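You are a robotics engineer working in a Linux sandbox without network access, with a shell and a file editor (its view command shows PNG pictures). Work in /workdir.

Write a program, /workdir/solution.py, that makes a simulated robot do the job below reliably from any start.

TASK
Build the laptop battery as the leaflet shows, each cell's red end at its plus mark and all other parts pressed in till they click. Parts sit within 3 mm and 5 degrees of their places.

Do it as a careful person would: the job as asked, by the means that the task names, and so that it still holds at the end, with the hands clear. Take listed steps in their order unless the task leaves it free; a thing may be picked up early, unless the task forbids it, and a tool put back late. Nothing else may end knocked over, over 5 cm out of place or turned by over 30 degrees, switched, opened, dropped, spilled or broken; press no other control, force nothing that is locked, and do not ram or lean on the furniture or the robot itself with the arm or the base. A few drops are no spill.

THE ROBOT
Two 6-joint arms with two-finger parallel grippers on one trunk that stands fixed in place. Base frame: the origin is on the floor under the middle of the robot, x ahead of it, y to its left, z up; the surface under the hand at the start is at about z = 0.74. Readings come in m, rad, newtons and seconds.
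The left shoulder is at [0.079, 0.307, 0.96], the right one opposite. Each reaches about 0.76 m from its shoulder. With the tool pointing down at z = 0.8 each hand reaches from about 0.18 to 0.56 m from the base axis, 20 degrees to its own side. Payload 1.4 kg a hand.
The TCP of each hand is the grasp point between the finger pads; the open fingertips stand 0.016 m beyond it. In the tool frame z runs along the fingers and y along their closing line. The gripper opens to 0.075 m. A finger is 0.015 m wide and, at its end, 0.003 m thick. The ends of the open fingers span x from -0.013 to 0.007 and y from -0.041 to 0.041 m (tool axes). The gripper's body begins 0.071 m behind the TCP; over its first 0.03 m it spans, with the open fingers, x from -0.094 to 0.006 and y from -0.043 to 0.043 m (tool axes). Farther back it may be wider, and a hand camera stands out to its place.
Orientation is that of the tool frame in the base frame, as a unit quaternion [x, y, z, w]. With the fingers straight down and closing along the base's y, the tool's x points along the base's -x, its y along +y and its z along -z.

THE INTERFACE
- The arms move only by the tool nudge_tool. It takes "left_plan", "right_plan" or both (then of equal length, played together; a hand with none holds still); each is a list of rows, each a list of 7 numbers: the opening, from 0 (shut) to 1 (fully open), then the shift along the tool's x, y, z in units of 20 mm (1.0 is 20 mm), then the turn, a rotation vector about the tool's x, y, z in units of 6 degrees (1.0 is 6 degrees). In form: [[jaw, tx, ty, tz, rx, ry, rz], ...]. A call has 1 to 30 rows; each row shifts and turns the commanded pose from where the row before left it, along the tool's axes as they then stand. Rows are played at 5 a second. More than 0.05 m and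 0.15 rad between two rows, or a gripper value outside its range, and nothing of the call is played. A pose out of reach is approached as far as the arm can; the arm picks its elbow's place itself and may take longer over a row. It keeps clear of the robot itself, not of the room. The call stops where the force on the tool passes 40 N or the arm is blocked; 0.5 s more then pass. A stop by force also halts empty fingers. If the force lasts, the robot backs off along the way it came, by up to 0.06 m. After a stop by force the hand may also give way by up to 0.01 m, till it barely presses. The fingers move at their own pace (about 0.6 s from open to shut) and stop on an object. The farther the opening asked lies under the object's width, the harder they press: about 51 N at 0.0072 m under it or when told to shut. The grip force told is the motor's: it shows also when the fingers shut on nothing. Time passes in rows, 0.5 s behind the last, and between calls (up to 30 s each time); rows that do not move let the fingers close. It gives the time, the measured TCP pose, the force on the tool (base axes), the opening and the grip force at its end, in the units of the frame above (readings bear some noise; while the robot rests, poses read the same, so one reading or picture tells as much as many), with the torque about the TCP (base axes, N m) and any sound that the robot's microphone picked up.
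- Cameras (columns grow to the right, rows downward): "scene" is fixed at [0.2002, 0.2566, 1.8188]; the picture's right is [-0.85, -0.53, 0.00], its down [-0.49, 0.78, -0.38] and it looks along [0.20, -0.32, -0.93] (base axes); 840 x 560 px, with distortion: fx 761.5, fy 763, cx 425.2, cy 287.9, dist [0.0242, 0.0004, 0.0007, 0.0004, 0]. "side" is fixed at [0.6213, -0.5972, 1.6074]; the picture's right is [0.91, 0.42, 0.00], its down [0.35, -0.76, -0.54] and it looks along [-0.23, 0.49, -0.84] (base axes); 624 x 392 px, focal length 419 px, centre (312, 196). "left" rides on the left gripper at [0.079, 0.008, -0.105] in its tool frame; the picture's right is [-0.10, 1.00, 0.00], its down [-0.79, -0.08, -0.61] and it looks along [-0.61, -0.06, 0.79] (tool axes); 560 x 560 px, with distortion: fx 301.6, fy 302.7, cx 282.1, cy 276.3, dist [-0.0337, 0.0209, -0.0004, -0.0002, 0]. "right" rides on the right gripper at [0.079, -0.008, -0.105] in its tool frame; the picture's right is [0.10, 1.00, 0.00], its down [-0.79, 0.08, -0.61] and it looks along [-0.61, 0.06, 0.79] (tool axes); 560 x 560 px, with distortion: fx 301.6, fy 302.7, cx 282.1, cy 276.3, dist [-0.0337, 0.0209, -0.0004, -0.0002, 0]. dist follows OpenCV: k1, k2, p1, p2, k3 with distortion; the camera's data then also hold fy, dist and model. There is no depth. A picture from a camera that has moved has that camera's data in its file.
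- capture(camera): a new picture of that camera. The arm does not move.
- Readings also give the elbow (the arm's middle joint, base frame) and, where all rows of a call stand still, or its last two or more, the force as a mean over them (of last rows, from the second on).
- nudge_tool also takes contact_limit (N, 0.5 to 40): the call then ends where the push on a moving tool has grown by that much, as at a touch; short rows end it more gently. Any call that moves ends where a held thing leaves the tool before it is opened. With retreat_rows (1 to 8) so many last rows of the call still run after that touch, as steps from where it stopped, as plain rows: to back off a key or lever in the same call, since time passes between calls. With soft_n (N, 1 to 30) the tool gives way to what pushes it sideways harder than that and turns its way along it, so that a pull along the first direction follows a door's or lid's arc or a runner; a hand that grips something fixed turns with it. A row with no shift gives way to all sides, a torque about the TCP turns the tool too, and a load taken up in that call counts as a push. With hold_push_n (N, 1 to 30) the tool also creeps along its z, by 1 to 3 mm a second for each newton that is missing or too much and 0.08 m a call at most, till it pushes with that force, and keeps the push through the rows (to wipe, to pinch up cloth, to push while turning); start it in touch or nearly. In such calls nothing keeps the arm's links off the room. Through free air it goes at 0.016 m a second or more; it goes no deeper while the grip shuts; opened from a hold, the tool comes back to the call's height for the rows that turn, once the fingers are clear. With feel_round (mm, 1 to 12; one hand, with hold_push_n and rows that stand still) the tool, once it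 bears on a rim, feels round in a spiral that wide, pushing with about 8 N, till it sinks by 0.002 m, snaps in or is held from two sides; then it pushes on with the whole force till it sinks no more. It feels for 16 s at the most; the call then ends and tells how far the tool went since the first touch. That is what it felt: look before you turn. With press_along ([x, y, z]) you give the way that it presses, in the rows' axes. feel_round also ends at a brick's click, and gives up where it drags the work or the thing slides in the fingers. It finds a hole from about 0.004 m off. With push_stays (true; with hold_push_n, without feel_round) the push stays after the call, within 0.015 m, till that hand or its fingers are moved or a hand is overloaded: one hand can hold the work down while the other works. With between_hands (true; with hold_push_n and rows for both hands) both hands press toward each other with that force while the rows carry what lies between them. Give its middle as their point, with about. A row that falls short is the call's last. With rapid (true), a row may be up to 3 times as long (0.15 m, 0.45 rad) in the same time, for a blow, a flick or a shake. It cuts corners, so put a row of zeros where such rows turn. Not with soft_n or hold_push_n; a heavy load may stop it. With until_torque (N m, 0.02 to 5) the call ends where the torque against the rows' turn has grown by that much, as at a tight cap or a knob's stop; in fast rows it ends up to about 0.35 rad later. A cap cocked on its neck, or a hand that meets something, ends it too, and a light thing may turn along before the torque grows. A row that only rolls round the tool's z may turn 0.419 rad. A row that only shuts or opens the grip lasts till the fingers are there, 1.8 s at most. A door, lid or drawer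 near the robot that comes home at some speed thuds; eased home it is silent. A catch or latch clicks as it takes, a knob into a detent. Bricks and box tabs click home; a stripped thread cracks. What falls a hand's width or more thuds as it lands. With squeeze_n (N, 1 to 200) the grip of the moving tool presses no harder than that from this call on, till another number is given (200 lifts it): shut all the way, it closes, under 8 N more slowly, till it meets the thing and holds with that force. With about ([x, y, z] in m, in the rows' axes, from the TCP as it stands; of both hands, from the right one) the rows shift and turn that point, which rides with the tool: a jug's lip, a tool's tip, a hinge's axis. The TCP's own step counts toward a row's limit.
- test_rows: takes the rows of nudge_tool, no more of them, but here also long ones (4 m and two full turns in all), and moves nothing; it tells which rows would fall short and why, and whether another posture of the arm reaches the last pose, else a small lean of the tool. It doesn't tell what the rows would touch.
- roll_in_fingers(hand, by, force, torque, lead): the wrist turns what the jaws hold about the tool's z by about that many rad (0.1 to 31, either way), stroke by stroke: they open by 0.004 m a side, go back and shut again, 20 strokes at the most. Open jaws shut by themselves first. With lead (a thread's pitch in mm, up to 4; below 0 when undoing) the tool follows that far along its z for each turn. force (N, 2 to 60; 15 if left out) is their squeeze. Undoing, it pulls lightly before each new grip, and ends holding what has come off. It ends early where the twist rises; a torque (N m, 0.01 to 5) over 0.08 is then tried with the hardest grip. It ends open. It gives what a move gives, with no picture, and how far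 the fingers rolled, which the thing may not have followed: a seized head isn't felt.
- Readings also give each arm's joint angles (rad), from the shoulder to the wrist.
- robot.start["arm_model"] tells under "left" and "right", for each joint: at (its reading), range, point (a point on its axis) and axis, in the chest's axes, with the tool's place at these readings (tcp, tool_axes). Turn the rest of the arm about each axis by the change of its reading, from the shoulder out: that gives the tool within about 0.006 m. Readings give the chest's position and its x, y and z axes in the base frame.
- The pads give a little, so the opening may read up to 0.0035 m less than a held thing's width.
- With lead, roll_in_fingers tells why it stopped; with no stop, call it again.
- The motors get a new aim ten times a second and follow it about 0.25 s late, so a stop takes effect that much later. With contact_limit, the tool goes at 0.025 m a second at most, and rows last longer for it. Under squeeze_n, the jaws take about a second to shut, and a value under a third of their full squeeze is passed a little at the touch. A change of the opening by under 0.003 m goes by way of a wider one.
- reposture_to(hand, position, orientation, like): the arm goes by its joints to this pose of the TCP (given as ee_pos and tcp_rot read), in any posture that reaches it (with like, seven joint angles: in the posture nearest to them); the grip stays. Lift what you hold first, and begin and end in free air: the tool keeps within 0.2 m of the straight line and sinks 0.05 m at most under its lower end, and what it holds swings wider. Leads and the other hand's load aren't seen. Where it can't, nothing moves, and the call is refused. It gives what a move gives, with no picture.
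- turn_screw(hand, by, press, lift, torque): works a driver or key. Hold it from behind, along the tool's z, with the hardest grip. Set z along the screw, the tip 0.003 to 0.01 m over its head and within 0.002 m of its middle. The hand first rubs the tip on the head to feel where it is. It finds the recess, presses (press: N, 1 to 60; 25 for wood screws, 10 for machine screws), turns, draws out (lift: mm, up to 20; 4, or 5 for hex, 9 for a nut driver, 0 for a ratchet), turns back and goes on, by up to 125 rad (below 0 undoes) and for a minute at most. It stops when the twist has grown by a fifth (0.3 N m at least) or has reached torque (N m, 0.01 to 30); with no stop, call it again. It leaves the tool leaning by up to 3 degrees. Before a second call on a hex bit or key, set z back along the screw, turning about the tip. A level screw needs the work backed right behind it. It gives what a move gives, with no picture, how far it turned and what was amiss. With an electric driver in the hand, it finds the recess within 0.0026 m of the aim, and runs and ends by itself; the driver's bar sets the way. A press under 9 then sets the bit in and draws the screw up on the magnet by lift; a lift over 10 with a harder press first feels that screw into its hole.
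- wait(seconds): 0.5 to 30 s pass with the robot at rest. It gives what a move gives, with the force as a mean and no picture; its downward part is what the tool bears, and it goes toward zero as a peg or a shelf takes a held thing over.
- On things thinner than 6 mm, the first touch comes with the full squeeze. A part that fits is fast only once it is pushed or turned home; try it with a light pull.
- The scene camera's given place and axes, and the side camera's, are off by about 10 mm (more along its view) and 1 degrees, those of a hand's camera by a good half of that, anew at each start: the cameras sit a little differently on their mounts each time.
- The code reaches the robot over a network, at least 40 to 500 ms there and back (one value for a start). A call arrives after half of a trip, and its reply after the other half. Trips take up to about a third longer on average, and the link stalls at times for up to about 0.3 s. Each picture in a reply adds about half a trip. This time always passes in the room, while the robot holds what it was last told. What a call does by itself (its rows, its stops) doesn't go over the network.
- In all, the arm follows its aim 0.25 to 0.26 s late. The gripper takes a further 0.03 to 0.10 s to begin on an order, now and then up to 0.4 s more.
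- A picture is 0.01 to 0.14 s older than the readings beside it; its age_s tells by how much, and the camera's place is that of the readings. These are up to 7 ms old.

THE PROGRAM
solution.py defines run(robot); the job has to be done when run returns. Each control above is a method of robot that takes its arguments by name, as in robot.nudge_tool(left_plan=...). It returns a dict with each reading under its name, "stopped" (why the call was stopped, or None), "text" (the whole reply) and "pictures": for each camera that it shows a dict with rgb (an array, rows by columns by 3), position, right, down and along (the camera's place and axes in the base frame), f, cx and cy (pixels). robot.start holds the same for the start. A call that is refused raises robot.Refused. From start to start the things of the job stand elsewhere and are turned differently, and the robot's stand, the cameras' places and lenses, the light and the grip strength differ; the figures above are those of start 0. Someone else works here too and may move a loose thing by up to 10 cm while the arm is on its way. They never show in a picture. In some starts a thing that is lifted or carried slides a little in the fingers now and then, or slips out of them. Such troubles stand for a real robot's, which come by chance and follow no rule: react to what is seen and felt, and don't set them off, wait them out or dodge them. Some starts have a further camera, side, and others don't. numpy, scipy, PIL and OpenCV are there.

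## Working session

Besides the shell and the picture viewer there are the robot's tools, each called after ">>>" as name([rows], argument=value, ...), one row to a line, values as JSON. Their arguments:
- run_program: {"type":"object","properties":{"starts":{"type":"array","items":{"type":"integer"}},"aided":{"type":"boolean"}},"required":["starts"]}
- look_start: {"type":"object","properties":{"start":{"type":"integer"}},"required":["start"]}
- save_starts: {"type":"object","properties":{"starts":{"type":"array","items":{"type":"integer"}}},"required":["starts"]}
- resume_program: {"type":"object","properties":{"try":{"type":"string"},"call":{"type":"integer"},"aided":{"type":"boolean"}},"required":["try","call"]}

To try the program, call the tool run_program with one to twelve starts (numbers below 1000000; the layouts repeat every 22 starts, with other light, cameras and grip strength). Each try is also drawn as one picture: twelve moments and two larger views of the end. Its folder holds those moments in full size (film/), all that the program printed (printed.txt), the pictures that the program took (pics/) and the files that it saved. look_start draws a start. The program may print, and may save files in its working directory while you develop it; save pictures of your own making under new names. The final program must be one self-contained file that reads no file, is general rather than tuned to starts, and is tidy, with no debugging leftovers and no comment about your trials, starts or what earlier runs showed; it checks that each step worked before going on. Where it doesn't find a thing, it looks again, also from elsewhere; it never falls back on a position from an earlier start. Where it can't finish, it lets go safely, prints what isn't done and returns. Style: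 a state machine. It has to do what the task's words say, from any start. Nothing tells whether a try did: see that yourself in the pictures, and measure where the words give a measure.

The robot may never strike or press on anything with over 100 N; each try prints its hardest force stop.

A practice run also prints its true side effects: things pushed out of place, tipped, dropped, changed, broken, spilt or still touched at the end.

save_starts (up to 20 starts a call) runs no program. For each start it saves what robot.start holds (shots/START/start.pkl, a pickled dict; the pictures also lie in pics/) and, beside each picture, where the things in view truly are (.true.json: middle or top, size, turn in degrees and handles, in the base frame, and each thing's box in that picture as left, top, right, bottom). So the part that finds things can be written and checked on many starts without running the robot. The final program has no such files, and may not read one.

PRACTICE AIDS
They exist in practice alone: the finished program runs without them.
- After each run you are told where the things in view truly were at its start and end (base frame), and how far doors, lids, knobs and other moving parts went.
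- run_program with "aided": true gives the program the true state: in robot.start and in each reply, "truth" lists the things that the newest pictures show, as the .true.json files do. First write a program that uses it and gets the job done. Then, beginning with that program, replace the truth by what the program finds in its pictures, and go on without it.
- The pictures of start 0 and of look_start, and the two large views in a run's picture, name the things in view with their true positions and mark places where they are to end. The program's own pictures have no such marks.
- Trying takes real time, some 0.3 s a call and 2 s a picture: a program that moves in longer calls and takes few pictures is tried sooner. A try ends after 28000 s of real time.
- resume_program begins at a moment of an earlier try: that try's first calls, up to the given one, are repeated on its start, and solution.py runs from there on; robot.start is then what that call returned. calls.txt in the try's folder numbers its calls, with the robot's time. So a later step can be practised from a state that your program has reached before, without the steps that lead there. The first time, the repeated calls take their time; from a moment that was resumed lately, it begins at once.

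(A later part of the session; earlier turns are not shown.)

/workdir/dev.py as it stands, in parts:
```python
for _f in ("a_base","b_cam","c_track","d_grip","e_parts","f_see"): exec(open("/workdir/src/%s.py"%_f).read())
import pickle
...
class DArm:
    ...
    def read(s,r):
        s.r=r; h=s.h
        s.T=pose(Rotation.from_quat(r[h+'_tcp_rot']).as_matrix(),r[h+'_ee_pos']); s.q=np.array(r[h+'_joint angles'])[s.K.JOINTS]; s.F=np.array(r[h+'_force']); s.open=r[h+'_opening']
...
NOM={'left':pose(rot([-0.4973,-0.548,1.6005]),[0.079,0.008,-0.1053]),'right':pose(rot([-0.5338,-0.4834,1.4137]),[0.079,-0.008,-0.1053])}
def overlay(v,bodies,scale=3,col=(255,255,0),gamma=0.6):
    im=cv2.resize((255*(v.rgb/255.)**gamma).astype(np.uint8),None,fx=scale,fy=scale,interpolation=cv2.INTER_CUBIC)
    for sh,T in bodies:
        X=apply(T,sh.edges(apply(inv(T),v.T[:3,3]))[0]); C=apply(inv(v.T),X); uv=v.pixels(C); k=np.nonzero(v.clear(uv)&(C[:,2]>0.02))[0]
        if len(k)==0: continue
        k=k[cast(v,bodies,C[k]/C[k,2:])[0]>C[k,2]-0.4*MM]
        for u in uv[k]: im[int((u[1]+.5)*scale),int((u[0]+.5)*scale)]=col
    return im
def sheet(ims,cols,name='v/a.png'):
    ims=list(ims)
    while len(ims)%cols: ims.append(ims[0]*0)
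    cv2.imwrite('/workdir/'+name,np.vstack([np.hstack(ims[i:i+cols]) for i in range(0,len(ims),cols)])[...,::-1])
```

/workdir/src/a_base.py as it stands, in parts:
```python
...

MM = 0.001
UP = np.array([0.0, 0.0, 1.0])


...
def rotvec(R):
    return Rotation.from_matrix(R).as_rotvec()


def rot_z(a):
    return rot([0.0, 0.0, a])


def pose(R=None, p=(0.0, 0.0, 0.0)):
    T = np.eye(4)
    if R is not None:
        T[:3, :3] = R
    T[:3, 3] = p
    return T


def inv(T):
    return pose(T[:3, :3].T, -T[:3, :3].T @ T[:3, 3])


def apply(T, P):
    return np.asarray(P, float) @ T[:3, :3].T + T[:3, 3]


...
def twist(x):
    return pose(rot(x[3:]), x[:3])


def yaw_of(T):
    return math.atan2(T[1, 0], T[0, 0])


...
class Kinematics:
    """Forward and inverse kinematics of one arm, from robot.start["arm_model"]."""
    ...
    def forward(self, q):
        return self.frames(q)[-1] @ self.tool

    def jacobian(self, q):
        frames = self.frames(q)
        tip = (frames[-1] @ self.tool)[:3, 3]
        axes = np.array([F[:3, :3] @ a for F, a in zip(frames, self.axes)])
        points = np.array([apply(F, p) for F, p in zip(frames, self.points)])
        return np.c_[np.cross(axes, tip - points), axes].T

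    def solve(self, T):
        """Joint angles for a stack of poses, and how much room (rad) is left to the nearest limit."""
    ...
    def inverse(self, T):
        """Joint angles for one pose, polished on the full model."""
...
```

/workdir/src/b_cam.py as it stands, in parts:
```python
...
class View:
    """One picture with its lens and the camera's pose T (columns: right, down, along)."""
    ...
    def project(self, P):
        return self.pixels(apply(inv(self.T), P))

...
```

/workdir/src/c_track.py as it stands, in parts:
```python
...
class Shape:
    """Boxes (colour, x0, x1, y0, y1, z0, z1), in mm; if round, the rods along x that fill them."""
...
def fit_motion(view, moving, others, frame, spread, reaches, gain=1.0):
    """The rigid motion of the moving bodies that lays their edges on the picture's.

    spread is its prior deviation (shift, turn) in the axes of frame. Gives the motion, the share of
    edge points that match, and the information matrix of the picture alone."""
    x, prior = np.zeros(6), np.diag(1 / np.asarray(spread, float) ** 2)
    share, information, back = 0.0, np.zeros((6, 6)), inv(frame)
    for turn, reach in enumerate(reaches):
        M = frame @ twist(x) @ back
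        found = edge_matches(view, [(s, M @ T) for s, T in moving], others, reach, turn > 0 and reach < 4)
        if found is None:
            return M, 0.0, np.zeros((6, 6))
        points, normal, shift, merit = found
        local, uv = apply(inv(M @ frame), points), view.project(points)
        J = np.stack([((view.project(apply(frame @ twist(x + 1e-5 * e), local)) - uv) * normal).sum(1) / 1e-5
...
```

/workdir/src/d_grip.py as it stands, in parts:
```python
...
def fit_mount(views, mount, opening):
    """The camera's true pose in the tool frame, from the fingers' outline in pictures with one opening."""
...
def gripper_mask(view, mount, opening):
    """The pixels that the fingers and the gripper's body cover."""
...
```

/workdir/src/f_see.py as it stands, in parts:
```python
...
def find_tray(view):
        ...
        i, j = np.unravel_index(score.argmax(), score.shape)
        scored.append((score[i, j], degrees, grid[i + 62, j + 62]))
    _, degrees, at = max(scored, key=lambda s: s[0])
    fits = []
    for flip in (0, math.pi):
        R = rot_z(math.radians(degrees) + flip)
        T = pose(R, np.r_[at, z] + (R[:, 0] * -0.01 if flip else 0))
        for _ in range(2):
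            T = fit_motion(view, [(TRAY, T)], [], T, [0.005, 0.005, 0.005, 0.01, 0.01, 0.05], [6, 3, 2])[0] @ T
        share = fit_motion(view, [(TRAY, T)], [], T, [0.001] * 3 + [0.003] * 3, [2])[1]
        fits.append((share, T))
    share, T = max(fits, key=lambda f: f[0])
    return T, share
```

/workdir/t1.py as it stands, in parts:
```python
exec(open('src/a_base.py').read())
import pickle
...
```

```bash
cd /workdir; python3 - <<'E'
s=open('src/c_track.py').read()
s=s.replace('''    spread is its prior deviation (shift, turn) in the axes of frame. Gives the motion, the share of
    edge points that match, and the information matrix of the picture alone."""
    x, prior = np.zeros(6), np.diag(1 / np.asarray(spread, float) ** 2)
''','''    spread is its prior covariance (shift, turn) in the axes of frame. Gives the motion, the share of
    edge points that match, and the information matrix of the picture alone."""
    x, prior = np.zeros(6), np.linalg.inv(spread)
''')
open('src/c_track.py','w').write(s)
s=open('src/f_see.py').read()
s=s.replace("[0.005, 0.005, 0.005, 0.01, 0.01, 0.05]","doubt(5, 5, 5, 0.6, 0.6, 3)").replace("[0.001] * 3 + [0.003] * 3","doubt(1, 1, 1, 0.2, 0.2, 0.2)")
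open('src/f_see.py','w').write(s)
s=open('src/a_base.py').read()
s=s.replace('''def yaw_of(T):''','''def untwist(T):
    return np.r_[T[:3, 3], rotvec(T[:3, :3])]


def doubt(*sizes):
    """The covariance of a pose from three deviations in mm and three in degrees."""
    return np.diag((np.array(sizes, float) * ([MM] * 3 + [DEGREE] * 3)) ** 2)


def carry(T):
    """The matrix that takes a small motion (shift, turn) from the frame T into the frame that T is given in."""
    R, out = T[:3, :3], np.zeros((6, 6))
    out[:3, :3] = out[3:, 3:] = R
    out[:3, 3:] = np.cross(T[:3, 3], R.T).T
    return out


def yaw_of(T):''').replace("MM = 0.001\n","MM = 0.001\nDEGREE = math.pi / 180\n")
open('src/a_base.py','w').write(s)
E
cat > src/g_cal.py <<'E'


# ---------------------------------------------------------------- what the readings do not tell

class Calibration:
    """Where the tool truly is at given joint readings: a Kalman filter over the arm's small faults.

    Its rows: the arm's stand, the tool's seat, and for each joint an offset, the sag under weight,
    the backlash, a scale error, and a remainder that holds only near the present posture."""

    PRIOR = np.array([[15, 15, 8, 6, 6, 25], [1.5, 1.5, 1.5, 8, 8, 8], [15, 25, 25, 35, 35, 35],
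                      [0.1, 2, 3, 15, 20, 1], [2, 2, 2, 2, 2, 2], [8, 8, 8, 8, 8, 8], [1, 1, 1.2, 2, 2, 2]]) * 1e-3
    MASSES = ((1, 1.2), (2, 1.0), (3, 0.45), (5, 0.9))
    NOISE = doubt(0.25, 0.25, 0.25, 0.1, 0.1, 0.1)

    def __init__(self, kinematics):
        self.kin = k = kinematics
        self.x, self.P = np.zeros((7, 6)), np.diag(self.PRIOR.ravel() ** 2)
        self.x[4] = -0.001
        self.centres = [(k.points[1] + k.points[2]) / 2, (k.points[2] + k.points[3]) / 2, k.points[4],
                        apply(k.tool, (-0.04, 0, -0.11))]
        self.usual_load = self.load(k.at)
        self.last = k.at

    def load(self, q):
        """The torque of the arm's weight on each joint."""
        frames = np.array(self.kin.frames(q))
        axes = np.einsum("jab,jb->ja", frames[:, :3, :3], self.kin.axes)
        points = np.einsum("jab,jb->ja", frames[:, :3, :3], self.kin.points) + frames[:, :3, 3]
        torque = np.zeros(6)
        for (link, mass), centre in zip(self.MASSES, self.centres):
            lever = apply(frames[link], centre) - points
            torque[:link + 1] += 9.81 * mass * (lever[:, 0] * axes[:, 1] - lever[:, 1] * axes[:, 0])[:link + 1]
        return torque

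    def factors(self, q, side):
        near = math.exp(-np.linalg.norm(q - self.last) / 0.6)
        return np.array([np.ones(6), self.load(q) - self.usual_load, side, q - self.kin.at, np.full(6, near)])

    def true_pose(self, q, side):
        return twist(self.x[0]) @ self.kin.forward(q + (self.x[2:] * self.factors(q, side)).sum(0)) @ twist(self.x[1])

    def readings(self, T, side):
        """The joint readings at which the tool truly is at T, and the room left to the joints' limits."""
        true, room = self.kin.inverse(inv(twist(self.x[0])) @ T @ inv(twist(self.x[1])))
        q = true - self.x[2]
        for _ in range(2):
            q = true - (self.x[2:] * self.factors(q, side)).sum(0)
        return q, room

    def slope(self, q, side):
        """How the tool's pose (in its own axes) changes with each fault."""
        factors = self.factors(q, side)
        true = q + (self.x[2:] * factors).sum(0)
        T = self.kin.forward(true)
        J = np.kron(np.eye(2), T[:3, :3].T) @ self.kin.jacobian(true)
        return np.hstack([carry(inv(T)), np.eye(6)] + [J * f for f in factors])

    def arrive(self, q):
        """Let the local remainder fade with the way travelled."""
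        keep = np.r_[np.ones(36), np.full(6, math.exp(-np.linalg.norm(q - self.last) / 0.6))]
        self.x *= keep.reshape(7, 6)
        self.P = self.P * np.outer(keep, keep) + np.diag((1 - keep ** 2) * self.PRIOR.ravel() ** 2)
        self.last = q

    def spread(self, q, side):
        self.arrive(q)
        H = self.slope(q, side)
        return H @ self.P @ H.T + self.NOISE

    def learn(self, q, side, seen, information):
        """Take in a picture's result: the likeliest tool pose, and what the picture alone told of it."""
        self.arrive(q)
        H, start = self.slope(q, side), self.x.copy()
        S = H @ self.P @ H.T + self.NOISE
        for _ in range(2):
            miss = untwist(inv(self.true_pose(q, side)) @ seen) + H @ (self.x - start).ravel()
            self.x = start + (self.P @ H.T @ np.linalg.solve(S, miss)).reshape(7, 6)
        self.P = self.P - self.P @ H.T @ information @ np.linalg.solve(np.eye(6) + S @ information, H @ self.P)
        self.P = (self.P + self.P.T) / 2
E
sed -i 's/"e_parts","f_see")/"e_parts","f_see","g_cal")/' dev.py
cat > t20.py <<'E'
exec(open('dev.py').read())
Tt=pose(None,[0.452,-0.099,0.7475]); h='right'; cal=None; out={}
for run in ('005','006','007'):
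    log=pickle.load(open('runs/%s_start0/log.pkl'%run,'rb')); st=log[0]['r']
    K=Kinematics(st['arm_model'][h],pose(np.array(st['chest axes']).T,st['chest position']))
    pics=[e for e in log if e['kind']=='pic' and e['h']==h]
    if cal is None:
        cal=Calibration(K); M,_=fit_mount([View(e['pic']) for e in pics[:20]],NOM[h],0.0749)
    side=np.zeros(6); last=K.at
    for i,e in enumerate(pics):
        v=View(e['pic']); Tr=v.told@inv(NOM[h]); q=K.inverse(Tr)[0]; side=np.clip(side+(q-last)/0.003,-1,1); last=q
        t=time.time(); S=cal.spread(q,side); T=cal.true_pose(q,side); v.T=T@M; v.hidden=gripper_mask(v,M,e['r'][h+'_opening'])
        sd=np.sqrt(np.diag(S))
        D,share,info=fit_motion(v,[(TRAY,Tt)],[],T,S,[14,6,3,2] if sd[:3].max()>0.002 else [5,3,2]); T2=inv(D)@T
        if share>0.5: cal.learn(q,side,T2,info)
        else: T2=T
        print(run,i,e['tag'],round(share,2),(untwist(inv(T)@T2)*[1000,1000,1000,57.3,57.3,57.3]).round(2),(sd*[1000,1000,1000,57.3,57.3,57.3]).round(1),round(time.time()-t,2))
        out[run,i]=(T2,M,share)
        if e['tag']=='touch': print('tip z',apply(T2,[0,0,TIP]), Tr[:3,3])
print((cal.x*1000).round(1))
pickle.dump(out,open('cams0.pkl','wb'))
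E
OMP_NUM_THREADS=1 python3 t20.py
```

```text
005 0 tray 0.82 [ 0.3   2.24  1.56  0.39  0.27 -1.04] [20.8 21.8 15.3  2.1  3.   2.7] 0.15
005 1 tray 0.76 [ 0.38  0.2   0.62 -0.29 -0.28  0.03] [2.5 2.2 2.2 0.5 0.5 0.5] 0.14
005 2 tray 0.75 [-1.24  0.5   0.1   0.17  0.07  0.15] [1.2 1.3 1.  0.4 0.3 0.3] 0.09
005 3 tray 0.82 [ 0.26 -1.01 -0.63 -0.02 -0.18  0.03] [2.5 1.9 1.  0.4 0.4 0.4] 0.17
005 4 tray 0.84 [-0.79 -0.59  0.49  0.21 -0.03  0.21] [2.3 1.1 1.2 0.3 0.5 0.2] 0.19
005 5 tray 0.85 [ 1.55 -0.79 -0.41  0.19  0.24 -0.14] [1.7 1.1 0.8 0.2 0.4 0.2] 0.1
005 6 tray 0.78 [-0.92 -1.32  0.07  0.09 -0.07  0.16] [1.1 0.8 0.7 0.2 0.2 0.2] 0.11
005 7 tray 0.72 [ 0.18  0.11  0.4  -0.18 -0.06 -0.07] [0.9 0.8 0.7 0.2 0.2 0.2] 0.11
005 8 tray 0.79 [-0.05 -0.57  0.51  0.14  0.05  0.02] [0.8 0.8 0.7 0.2 0.2 0.2] 0.11
005 9 tray 0.83 [-1.06 -0.14  0.34  0.06 -0.05  0.03] [0.8 0.9 0.6 0.2 0.2 0.2] 0.12
005 10 tray 0.87 [-0.25 -0.09 -0.09  0.18 -0.01  0.04] [1.  0.7 0.6 0.2 0.2 0.2] 0.11
005 11 tray 0.82 [ 0.35  0.3   0.07  0.12 -0.04 -0.05] [1.  0.8 0.7 0.2 0.2 0.2] 0.09
005 12 tray 0.77 [-0.98 -0.27  0.02 -0.   -0.17  0.04] [0.9 0.7 0.7 0.2 0.2 0.2] 0.11
005 13 tray 0.74 [ 0.26  0.37  0.02 -0.17  0.05 -0.13] [0.8 0.8 0.7 0.2 0.2 0.2] 0.1
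005 14 tray 0.78 [ 0.   -0.54  0.21  0.04 -0.04  0.02] [0.7 0.8 0.6 0.2 0.2 0.2] 0.12
005 15 tray 0.76 [-0.46  0.17  0.09 -0.04 -0.09 -0.21] [0.8 0.9 0.6 0.2 0.2 0.2] 0.11
005 16 tray 0.81 [ 0.1  -0.08  0.14  0.18  0.03 -0.05] [0.9 0.7 0.5 0.2 0.2 0.2] 0.1
005 17 tray 0.85 [ 0.05  0.02 -0.04 -0.1  -0.06 -0.05] [0.9 0.8 0.6 0.2 0.2 0.2] 0.1
005 18 tray 0.81 [ 0.57 -0.77 -0.14 -0.06 -0.16 -0.05] [0.9 0.8 0.9 0.2 0.2 0.2] 0.11
005 19 tray 0.75 [-0.16  0.31  0.03 -0.14  0.06 -0.18] [0.8 0.7 0.7 0.2 0.2 0.2] 0.11
005 20 tray 0.79 [ 0.09 -0.21  0.47  0.02 -0.05 -0.14] [0.7 0.7 0.7 0.2 0.2 0.2] 0.09
005 21 tray 0.66 [-0.48 -0.14  0.42 -0.02 -0.08 -0.19] [0.7 0.8 0.6 0.2 0.2 0.2] 0.1
005 22 tray 0.86 [ 0.14 -0.28 -0.08  0.06  0.02 -0.1 ] [0.8 0.7 0.5 0.2 0.2 0.2] 0.1
005 23 tray 0.81 [ 0.1   0.28 -0.02 -0.15 -0.14 -0.08] [0.8 0.8 0.6 0.2 0.2 0.2] 0.09
005 24 tray 0.74 [-0.92 -0.97  0.88  0.16 -0.21 -0.13] [0.8 0.8 0.7 0.2 0.2 0.2] 0.1
005 25 tray 0.82 [-0.13  0.03 -0.06 -0.05  0.01 -0.2 ] [0.8 0.7 0.6 0.2 0.2 0.2] 0.1
005 26 sweep 0.74 [-0.26 -0.48  0.12  0.06  0.08  0.14] [0.7 0.6 0.6 0.2 0.2 0.2] 0.1
005 27 sweep 0.71 [ 0.37 -0.18 -0.12  0.02  0.18  0.05] [0.3 0.4 0.3 0.1 0.1 0.1] 0.1
005 28 sweep 0.75 [-0.54 -0.18  0.12 -0.02  0.02  0.06] [0.4 0.3 0.3 0.1 0.1 0.1] 0.11
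005 29 sweep 0.73 [ 0.01  0.12  0.21 -0.03  0.09 -0.05] [0.3 0.3 0.3 0.1 0.1 0.1] 0.11
005 30 sweep 0.74 [-0.26  0.03  0.04  0.06  0.03 -0.02] [0.5 0.3 0.4 0.1 0.1 0.1] 0.11
005 31 sweep 0.76 [-0.05  0.14  0.2   0.02  0.06 -0.01] [0.3 0.3 0.3 0.1 0.1 0.1] 0.1
005 32 sweep 0.77 [ 0.    0.23  0.11  0.02  0.06 -0.01] [0.3 0.3 0.3 0.1 0.1 0.1] 0.1
005 33 sweep 0.74 [-0.1   0.25 -0.14 -0.01 -0.02 -0.  ] [0.3 0.3 0.4 0.1 0.1 0.1] 0.1
005 34 sweep 0.75 [-0.07  0.03 -0.36  0.03 -0.    0.02] [0.3 0.3 0.3 0.1 0.1 0.1] 0.1
005 35 sweep 0.76 [ 0.05  0.02 -0.18  0.03  0.02  0.01] [0.3 0.3 0.3 0.1 0.1 0.1] 0.1
005 36 sweep 0.77 [-0.24  0.41 -0.28  0.02 -0.02 -0.01] [0.4 0.3 0.3 0.1 0.1 0.1] 0.1
005 37 sweep 0.75 [ 0.07  0.14 -0.15  0.05  0.04 -0.  ] [0.3 0.3 0.3 0.1 0.1 0.1] 0.16
005 38 sweep 0.75 [-0.07  0.14 -0.22  0.03  0.04 -0.02] [0.3 0.3 0.3 0.1 0.1 0.1] 0.1
005 39 sweep 0.77 [ 0.04  0.24 -0.31 -0.03  0.01 -0.01] [0.3 0.3 0.3 0.1 0.1 0.1] 0.12
005 40 sweep 0.75 [ 0.32  0.17 -0.03  0.01  0.08 -0.02] [0.3 0.3 0.3 0.1 0.1 0.1] 0.1
005 41 sweep 0.74 [-0.1  -0.12 -0.31  0.    0.06  0.  ] [0.3 0.3 0.3 0.1 0.1 0.1] 0.1
005 42 sweep 0.72 [ 0.12  0.13 -0.09 -0.01  0.07 -0.01] [0.3 0.3 0.3 0.1 0.1 0.1] 0.11
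005 43 sweep 0.73 [ 0.03  0.17 -0.11 -0.01  0.06  0.  ] [0.3 0.3 0.3 0.1 0.1 0.1] 0.11
005 44 sweep 0.73 [-0.17  0.13  0.44  0.02  0.05  0.03] [0.3 0.3 0.3 0.1 0.1 0.1] 0.09
005 45 sweep 0.76 [0.1  0.02 0.12 0.1  0.01 0.02] [0.3 0.3 0.3 0.1 0.1 0.1] 0.1
005 46 sweep 0.75 [-0.42 -0.57 -0.19  0.08 -0.14  0.08] [0.3 0.3 0.3 0.1 0.1 0.1] 0.13
005 47 sweep 0.72 [ 0.19  0.04 -0.02  0.04  0.03 -0.  ] [0.3 0.3 0.3 0.1 0.1 0.1] 0.14
005 48 sweep 0.72 [-0.37  0.16 -0.1   0.03 -0.1   0.03] [0.3 0.3 0.3 0.1 0.1 0.1] 0.11
005 49 sweep 0.75 [-0.08 -0.21 -0.15  0.08 -0.03  0.01] [0.3 0.3 0.3 0.1 0.1 0.1] 0.12
005 50 sweep 0.68 [-0.42  0.5   0.27  0.01 -0.08  0.01] [0.3 0.3 0.3 0.1 0.1 0.1] 0.12
005 51 sweep 0.7 [-0.14  0.17  0.23  0.04 -0.    0.  ] [0.3 0.3 0.3 0.1 0.1 0.1] 0.12
005 52 sweep 0.74 [ 0.33  0.1   0.1  -0.01  0.11 -0.  ] [0.3 0.3 0.3 0.1 0.1 0.1] 0.12
005 53 sweep 0.72 [ 0.33 -0.04  0.03  0.03  0.06  0.02] [0.3 0.3 0.3 0.1 0.1 0.1] 0.11
005 54 sweep 0.72 [-0.28 -0.42 -0.16  0.11 -0.05  0.04] [0.3 0.3 0.3 0.1 0.1 0.1] 0.11
005 55 sweep 0.74 [-0.28 -0.24 -0.09  0.07 -0.05  0.04] [0.3 0.3 0.3 0.1 0.1 0.1] 0.1
005 56 sweep 0.72 [0.25 0.1  0.06 0.05 0.05 0.03] [0.3 0.3 0.3 0.1 0.1 0.1] 0.1
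005 57 sweep 0.73 [-0.18 -0.05  0.06 -0.04  0.04  0.01] [0.3 0.3 0.3 0.1 0.1 0.1] 0.11
005 58 sweep 0.7 [-0.09 -0.   -0.1  -0.02  0.04 -0.03] [0.3 0.3 0.3 0.1 0.1 0.1] 0.1
005 59 sweep 0.76 [ 0.03 -0.2   0.42 -0.04  0.06  0.  ] [0.3 0.3 0.3 0.1 0.1 0.1] 0.1
005 60 sweep 0.76 [-0.09 -0.14  0.12 -0.03  0.06 -0.01] [0.3 0.3 0.3 0.1 0.1 0.1] 0.1
005 61 sweep 0.78 [-0.08  0.16  0.13 -0.02  0.04 -0.01] [0.3 0.3 0.3 0.1 0.1 0.1] 0.1
005 62 sweep 0.78 [-0.22 -0.04 -0.02 -0.01 -0.01 -0.01] [0.3 0.3 0.3 0.1 0.1 0.1] 0.1
005 63 sweep 0.77 [ 0.17 -0.14 -0.08 -0.02  0.04  0.  ] [0.3 0.3 0.3 0.1 0.1 0.1] 0.1
005 64 sweep 0.75 [-0.06  0.16 -0.23 -0.02  0.01  0.01] [0.3 0.3 0.3 0.1 0.1 0.1] 0.1
005 65 sweep 0.76 [ 0.02  0.11  0.19 -0.03  0.03 -0.  ] [0.3 0.3 0.3 0.1 0.1 0.1] 0.1
005 66 sweep 0.76 [ 0.21 -0.28 -0.25  0.04  0.08  0.01] [0.3 0.3 0.3 0.1 0.1 0.1] 0.1
006 0 finger 0.89 [-0.76  0.74  1.05 -0.05 -0.18  0.19] [1.3 0.7 0.9 0.2 0.3 0.2] 0.17
006 1 finger 0.88 [ 0.26  0.17  0.54  0.04 -0.13  0.02] [0.6 0.4 0.6 0.1 0.2 0.1] 0.16
006 2 finger 0.88 [ 0.25  0.24  0.43  0.03 -0.1   0.06] [0.5 0.4 0.5 0.1 0.2 0.1] 0.18
006 3 finger 0.91 [ 0.03  0.27  0.4   0.02 -0.07  0.02] [0.5 0.4 0.5 0.1 0.1 0.1] 0.16
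006 4 finger 0.92 [ 0.15  0.08  0.02  0.06 -0.05  0.02] [0.4 0.4 0.5 0.1 0.1 0.1] 0.12
006 5 finger 0.9 [-0.24  0.08 -0.03  0.01  0.03  0.04] [0.4 0.4 0.5 0.1 0.1 0.1] 0.11
006 6 plate 0.85 [ 0.22 -0.9  -0.22  0.17  0.05  0.19] [0.7 0.7 0.5 0.2 0.2 0.2] 0.12
006 7 plate 0.79 [ 0.01  0.07 -0.15  0.05 -0.06  0.06] [0.7 0.6 0.5 0.2 0.2 0.2] 0.11
006 8 plate 0.85 [ 0.23 -0.05 -0.14  0.02  0.08 -0.01] [0.7 0.6 0.5 0.2 0.2 0.2] 0.12
006 9 plate 0.78 [ 0.57  0.52 -0.1   0.02  0.15 -0.07] [0.6 0.9 0.5 0.2 0.2 0.2] 0.09
006 10 gauge 0.79 [ 0.63 -1.38  0.35  0.16  0.26  0.16] [0.7 0.8 0.6 0.2 0.2 0.2] 0.06
006 11 gauge 0.84 [-0.23  0.34  0.29 -0.1  -0.07  0.13] [0.7 0.6 0.5 0.2 0.2 0.2] 0.09
006 12 gauge 0.78 [ 0.16  0.15 -0.15  0.02 -0.07  0.13] [0.6 0.8 0.5 0.2 0.2 0.2] 0.09
006 13 board 0.93 [ 0.4  -0.12  0.06 -0.03  0.03  0.05] [0.7 0.7 0.7 0.2 0.2 0.2] 0.04
006 14 board 0.78 [ 0.49  0.46  0.31 -0.11  0.05  0.1 ] [0.7 0.7 0.6 0.2 0.2 0.2] 0.09
006 15 board 0.74 [-0.96 -0.21  1.17 -0.08 -0.23 -0.1 ] [0.6 0.7 0.6 0.2 0.2 0.2] 0.09
006 16 tab 0.82 [ 0.32  0.15 -0.08 -0.07  0.19  0.12] [0.7 0.8 0.5 0.2 0.2 0.2] 0.08
006 17 tab 0.92 [-0.1  -0.02 -0.15 -0.05  0.03  0.02] [0.8 0.5 0.5 0.2 0.2 0.2] 0.09
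006 18 tab 0.84 [ 0.08 -0.2  -0.09 -0.01  0.07 -0.09] [0.6 0.8 0.5 0.2 0.2 0.2] 0.06
006 19 latch 0.84 [ 0.09 -0.3   0.04  0.11 -0.08  0.  ] [0.6 0.7 0.5 0.2 0.2 0.2] 0.11
006 20 latch 0.85 [-0.4  -0.04  0.01 -0.05 -0.11  0.  ] [0.7 0.6 0.5 0.2 0.2 0.2] 0.12
006 21 latch 0.84 [ 0.41  0.16  0.01  0.1   0.1  -0.09] [0.7 0.7 0.5 0.2 0.2 0.2] 0.11
006 22 conn 0.71 [-0.87  0.1  -1.25 -0.04 -0.43 -0.1 ] [1.  0.8 0.6 0.2 0.2 0.2] 0.04
006 23 conn 0.81 [-0.27  0.32  0.36 -0.11 -0.37  0.05] [0.9 0.8 0.6 0.2 0.2 0.2] 0.05
006 24 conn 0.83 [ 0.36  0.34  0.25 -0.03 -0.17  0.07] [0.7 0.8 0.6 0.2 0.2 0.2] 0.1
006 25 lid 0.0 [ 0.  0.  0. -0.  0. -0.] [1.  0.8 0.5 0.2 0.2 0.2] 0.0
006 26 lid 0.0 [ 0.  0.  0. -0. -0.  0.] [1.  0.8 0.5 0.2 0.2 0.2] 0.0
006 27 lid 0.89 [-0.35  0.08  0.46  0.11 -0.09  0.14] [0.8 0.9 0.6 0.2 0.2 0.2] 0.04
006 28 lid 0.0 [ 0.  0.  0. -0.  0. -0.] [0.8 0.8 0.7 0.2 0.2 0.2] 0.0
006 29 lid 0.0 [ 0.  0.  0.  0.  0. -0.] [0.9 0.8 0.6 0.2 0.2 0.2] 0.0
006 30 lid 0.0 [ 0.  0.  0.  0. -0. -0.] [0.9 0.8 0.6 0.2 0.2 0.2] 0.01
006 31 lid 0.83 [-0.46  1.25  0.96 -0.15 -0.24  0.12] [0.7 0.8 0.7 0.2 0.2 0.2] 0.11
007 0  0.88 [ 0.24  0.25  0.56 -0.1   0.12  0.22] [0.8 0.6 0.5 0.2 0.2 0.2] 0.11
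007 1 touch 0.83 [-1.37  0.39 -1.05 -0.23 -0.67 -0.16] [0.6 0.4 0.4 0.1 0.2 0.2] 0.1
tip z [ 0.3622 -0.3209  0.7365] [ 0.3601 -0.3255  0.7527]
[[ 11.1   0.7 -10.9  -2.  -10.3   3.4]
 [ -2.   -0.4  -3.5   4.3  -6.2  -0.4]
 [ -2.2 -10.6   9.6  12.8  -3.1 -16.9]
 [  0.    1.1   0.9   4.9   4.5   0. ]
 [ -2.6  -0.7   0.4  -0.8  -1.3  -0.8]
 [ -6.3  -1.2  -5.1  -4.9   2.    0.2]
 [  0.1  -1.1  -0.5  -2.2  -2.9   0.1]]
```

```bash
cd /workdir; cat > t21.py <<'E'
exec(open('dev.py').read())
cams=pickle.load(open('cams0.pkl','rb'))
log=pickle.load(open('runs/006_start0/log.pkl','rb')); h='right'
pics=[e for e in log if e['kind']=='pic' and e['h']==h]
tr={}
for e in pics:
    for t in e['truth']: tr[(t['name'],tuple(t['centre']))]=t
for k,t in tr.items(): print(k,t['yaw'],t['size'])
def V(i):
    T,M,_=cams['006',i]; v=View(pics[i]['pic']); v.T=T@M; v.hidden=gripper_mask(v,M,0.0749); return v
def box(c,l,w,h): return Shape([(c,-l/2,l/2,-w/2,w/2,0,h)],spacing=1)
P={'plate':(box('orange',40,5,18),(.373,-.202),None,[6,7,8,16,17,12,20]),'gauge':(box('blue',26,7,17),(.392,-.277),None,[7,10,11,12]),'board':(box('board',80,7,16),(.506,-.289),None,[13,14,15,10]),
 'tab':(box('red',30,14,16),(.287,-.219),None,[16,17,18,9]),'conn':(box('white',38,7,18),(.528,-.008),None,[22,23,24,27]),'lid':(box('lid',230,60,18),(.594,-.05),None,[25,26,27,28,29,30,31]),'pad':(box('grey',20,12,10),(.372,-.123),90,[19,20,21,6,7])}
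def rect(v,T,axis,sign,size,s=10,m=3):
    a,b=[(1,2),(0,2),(0,1)][axis]; lo=np.array([-size[0]/2,-size[1]/2,0]); hi=lo+size
    A=np.arange(lo[a]-m,hi[a]+m,1/s)+.5/s; B=np.arange(hi[b]+m,lo[b]-m,-1/s)-.5/s; X=np.zeros((len(B),len(A),3)); X[...,a]=A; X[...,b]=B[:,None]; X[...,axis]=(hi if sign>0 else lo)[axis]
    uv=v.project(apply(T,X*MM)).astype(np.float32); return cv2.remap(v.rgb,uv[...,0],uv[...,1],cv2.INTER_CUBIC)
if __name__=='__main__':
  res={}; ims=[]
  for n,(sh,xy,yaw,ids) in P.items():
    if yaw is None:
        t=min(tr.values(),key=lambda t:np.hypot(t['centre'][0]-xy[0],t['centre'][1]-xy[1])); yaw=t['yaw']+(90 if n in('plate','tab') else 0)
    T0=pose(rot_z(np.radians(yaw)),[*xy,0.737]); res[n]=[]
    for i in ids:
        v=V(i); T=T0
        for _ in range(2):
            M,share,info=fit_motion(v,[(sh,T)],[],T,doubt(5,5,1.5,.3,.3,8),[14,6,3,2]); T=M@T
        print(n,i,round(share,2),(T[:3,3]*1000).round(1),np.degrees(yaw_of(T)).round(1)); res[n].append((i,T))
        u=v.project(T[:3,3]); im=overlay(v,[(sh,T)],3); ims.append(cv2.getRectSubPix(im,(330,330),tuple(float(x) for x in u*3)))
  pickle.dump(res,open('parts0.pkl','wb')); sheet(ims,6)
E
OMP_NUM_THREADS=1 python3 t21.py
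```

```text
('green cell', (0.304, 0.064, 0.749)) 171.0 [0.065, 0.018, 0.018]
('green cell', (0.314, -0.044, 0.749)) -85.0 [0.065, 0.018, 0.018]
('green cell', (0.434, 0.125, 0.753)) -90.0 [0.065, 0.018, 0.018]
('green cell', (0.476, 0.125, 0.753)) -90.0 [0.065, 0.018, 0.018]
('green cell', (0.518, 0.125, 0.753)) -90.0 [0.065, 0.018, 0.018]
('green cell', (0.683, 0.191, 0.749)) 89.0 [0.065, 0.018, 0.018]
('orange contact plate', (0.373, -0.202, 0.749)) 42.0 [0.005, 0.04, 0.018]
('orange contact plate', (0.392, -0.037, 0.749)) 162.0 [0.005, 0.04, 0.018]
('orange contact plate', (0.542, -0.192, 0.749)) 68.0 [0.005, 0.04, 0.018]
('orange contact plate', (0.317, -0.175, 0.749)) 106.0 [0.005, 0.04, 0.018]
('green protection board', (0.506, -0.289, 0.748)) 63.0 [0.08, 0.007, 0.016]
('white connector block', (0.528, -0.008, 0.749)) -97.0 [0.038, 0.007, 0.018]
('blue charge gauge', (0.392, -0.277, 0.748)) -4.0 [0.026, 0.007, 0.017]
('yellow heat sensor', (0.507, 0.188, 0.748)) -55.0 [0.016, 0.007, 0.017]
('black battery lid', (0.594, -0.05, 0.749)) -87.0 [0.23, 0.06, 0.018]
('red locking tab', (0.287, -0.219, 0.748)) 129.0 [0.014, 0.03, 0.016]
plate 6 0.65 [ 372.1 -200.1  732.7] 133.1
plate 7 0.92 [ 371.7 -198.9  733.2] 131.8
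plate 8 0.9 [ 371.1 -198.4  732.9] 132.3
plate 16 0.9 [ 376.4 -200.1  731.1] 131.8
plate 17 0.97 [ 374.5 -197.5  733.6] 131.4
plate 12 0.88 [ 369.2 -194.6  732.5] 131.8
plate 20 0.78 [ 373.4 -204.9  725.7] 131.7
gauge 7 0.77 [ 391.6 -276.6  734.3] -4.3
gauge 10 0.84 [ 390.2 -276.4  733.9] -3.8
gauge 11 0.66 [ 391.2 -274.5  733.4] -2.7
gauge 12 0.78 [ 389.6 -273.7  733.8] -4.2
board 13 0.98 [ 503.4 -286.6  735.9] 63.6
board 14 0.84 [ 503.4 -286.4  736.4] 63.5
board 15 0.77 [ 502.  -284.8  734.5] 63.4
board 10 1.0 [ 505.1 -287.4  735.9] 63.5
tab 16 0.99 [ 286.3 -217.2  734.6] -141.1
tab 17 0.99 [ 286.2 -215.9  736.1] -140.7
tab 18 1.0 [ 285.3 -215.1  734.7] -140.8
tab 9 0.98 [ 281.5 -216.1  733.6] -140.6
conn 22 0.93 [526.5  -7.6 736.7] -96.8
conn 23 0.94 [526.6  -5.4 735. ] -96.5
conn 24 0.94 [525.1  -6.5 735.5] -96.9
conn 27 0.88 [523.5  -3.9 733.8] -97.2
lid 25 0.88 [601.4 -34.3 724.9] -86.3
lid 26 0.91 [596.3 -35.3 726.6] -86.4
lid 27 0.85 [592.2 -35.9 724.9] -87.1
lid 28 0.93 [597.3 -52.8 721.9] -86.4
lid 29 0.89 [599.2 -47.5 724. ] -86.4
lid 30 0.62 [590.9 -45.7 744.4] -85.9
lid 31 0.8 [590.1 -44.2 725.7] -87.1
pad 19 0.77 [ 380.5 -122.8  727.4] 85.8
pad 20 0.65 [ 379.4 -121.   730.3] 86.3
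pad 21 0.86 [ 377.7 -118.2  726.5] 86.1
pad 6 0.66 [ 380.  -118.2  727.6] 86.7
pad 7 0.75 [ 380.9 -114.7  726. ] 87.5
```

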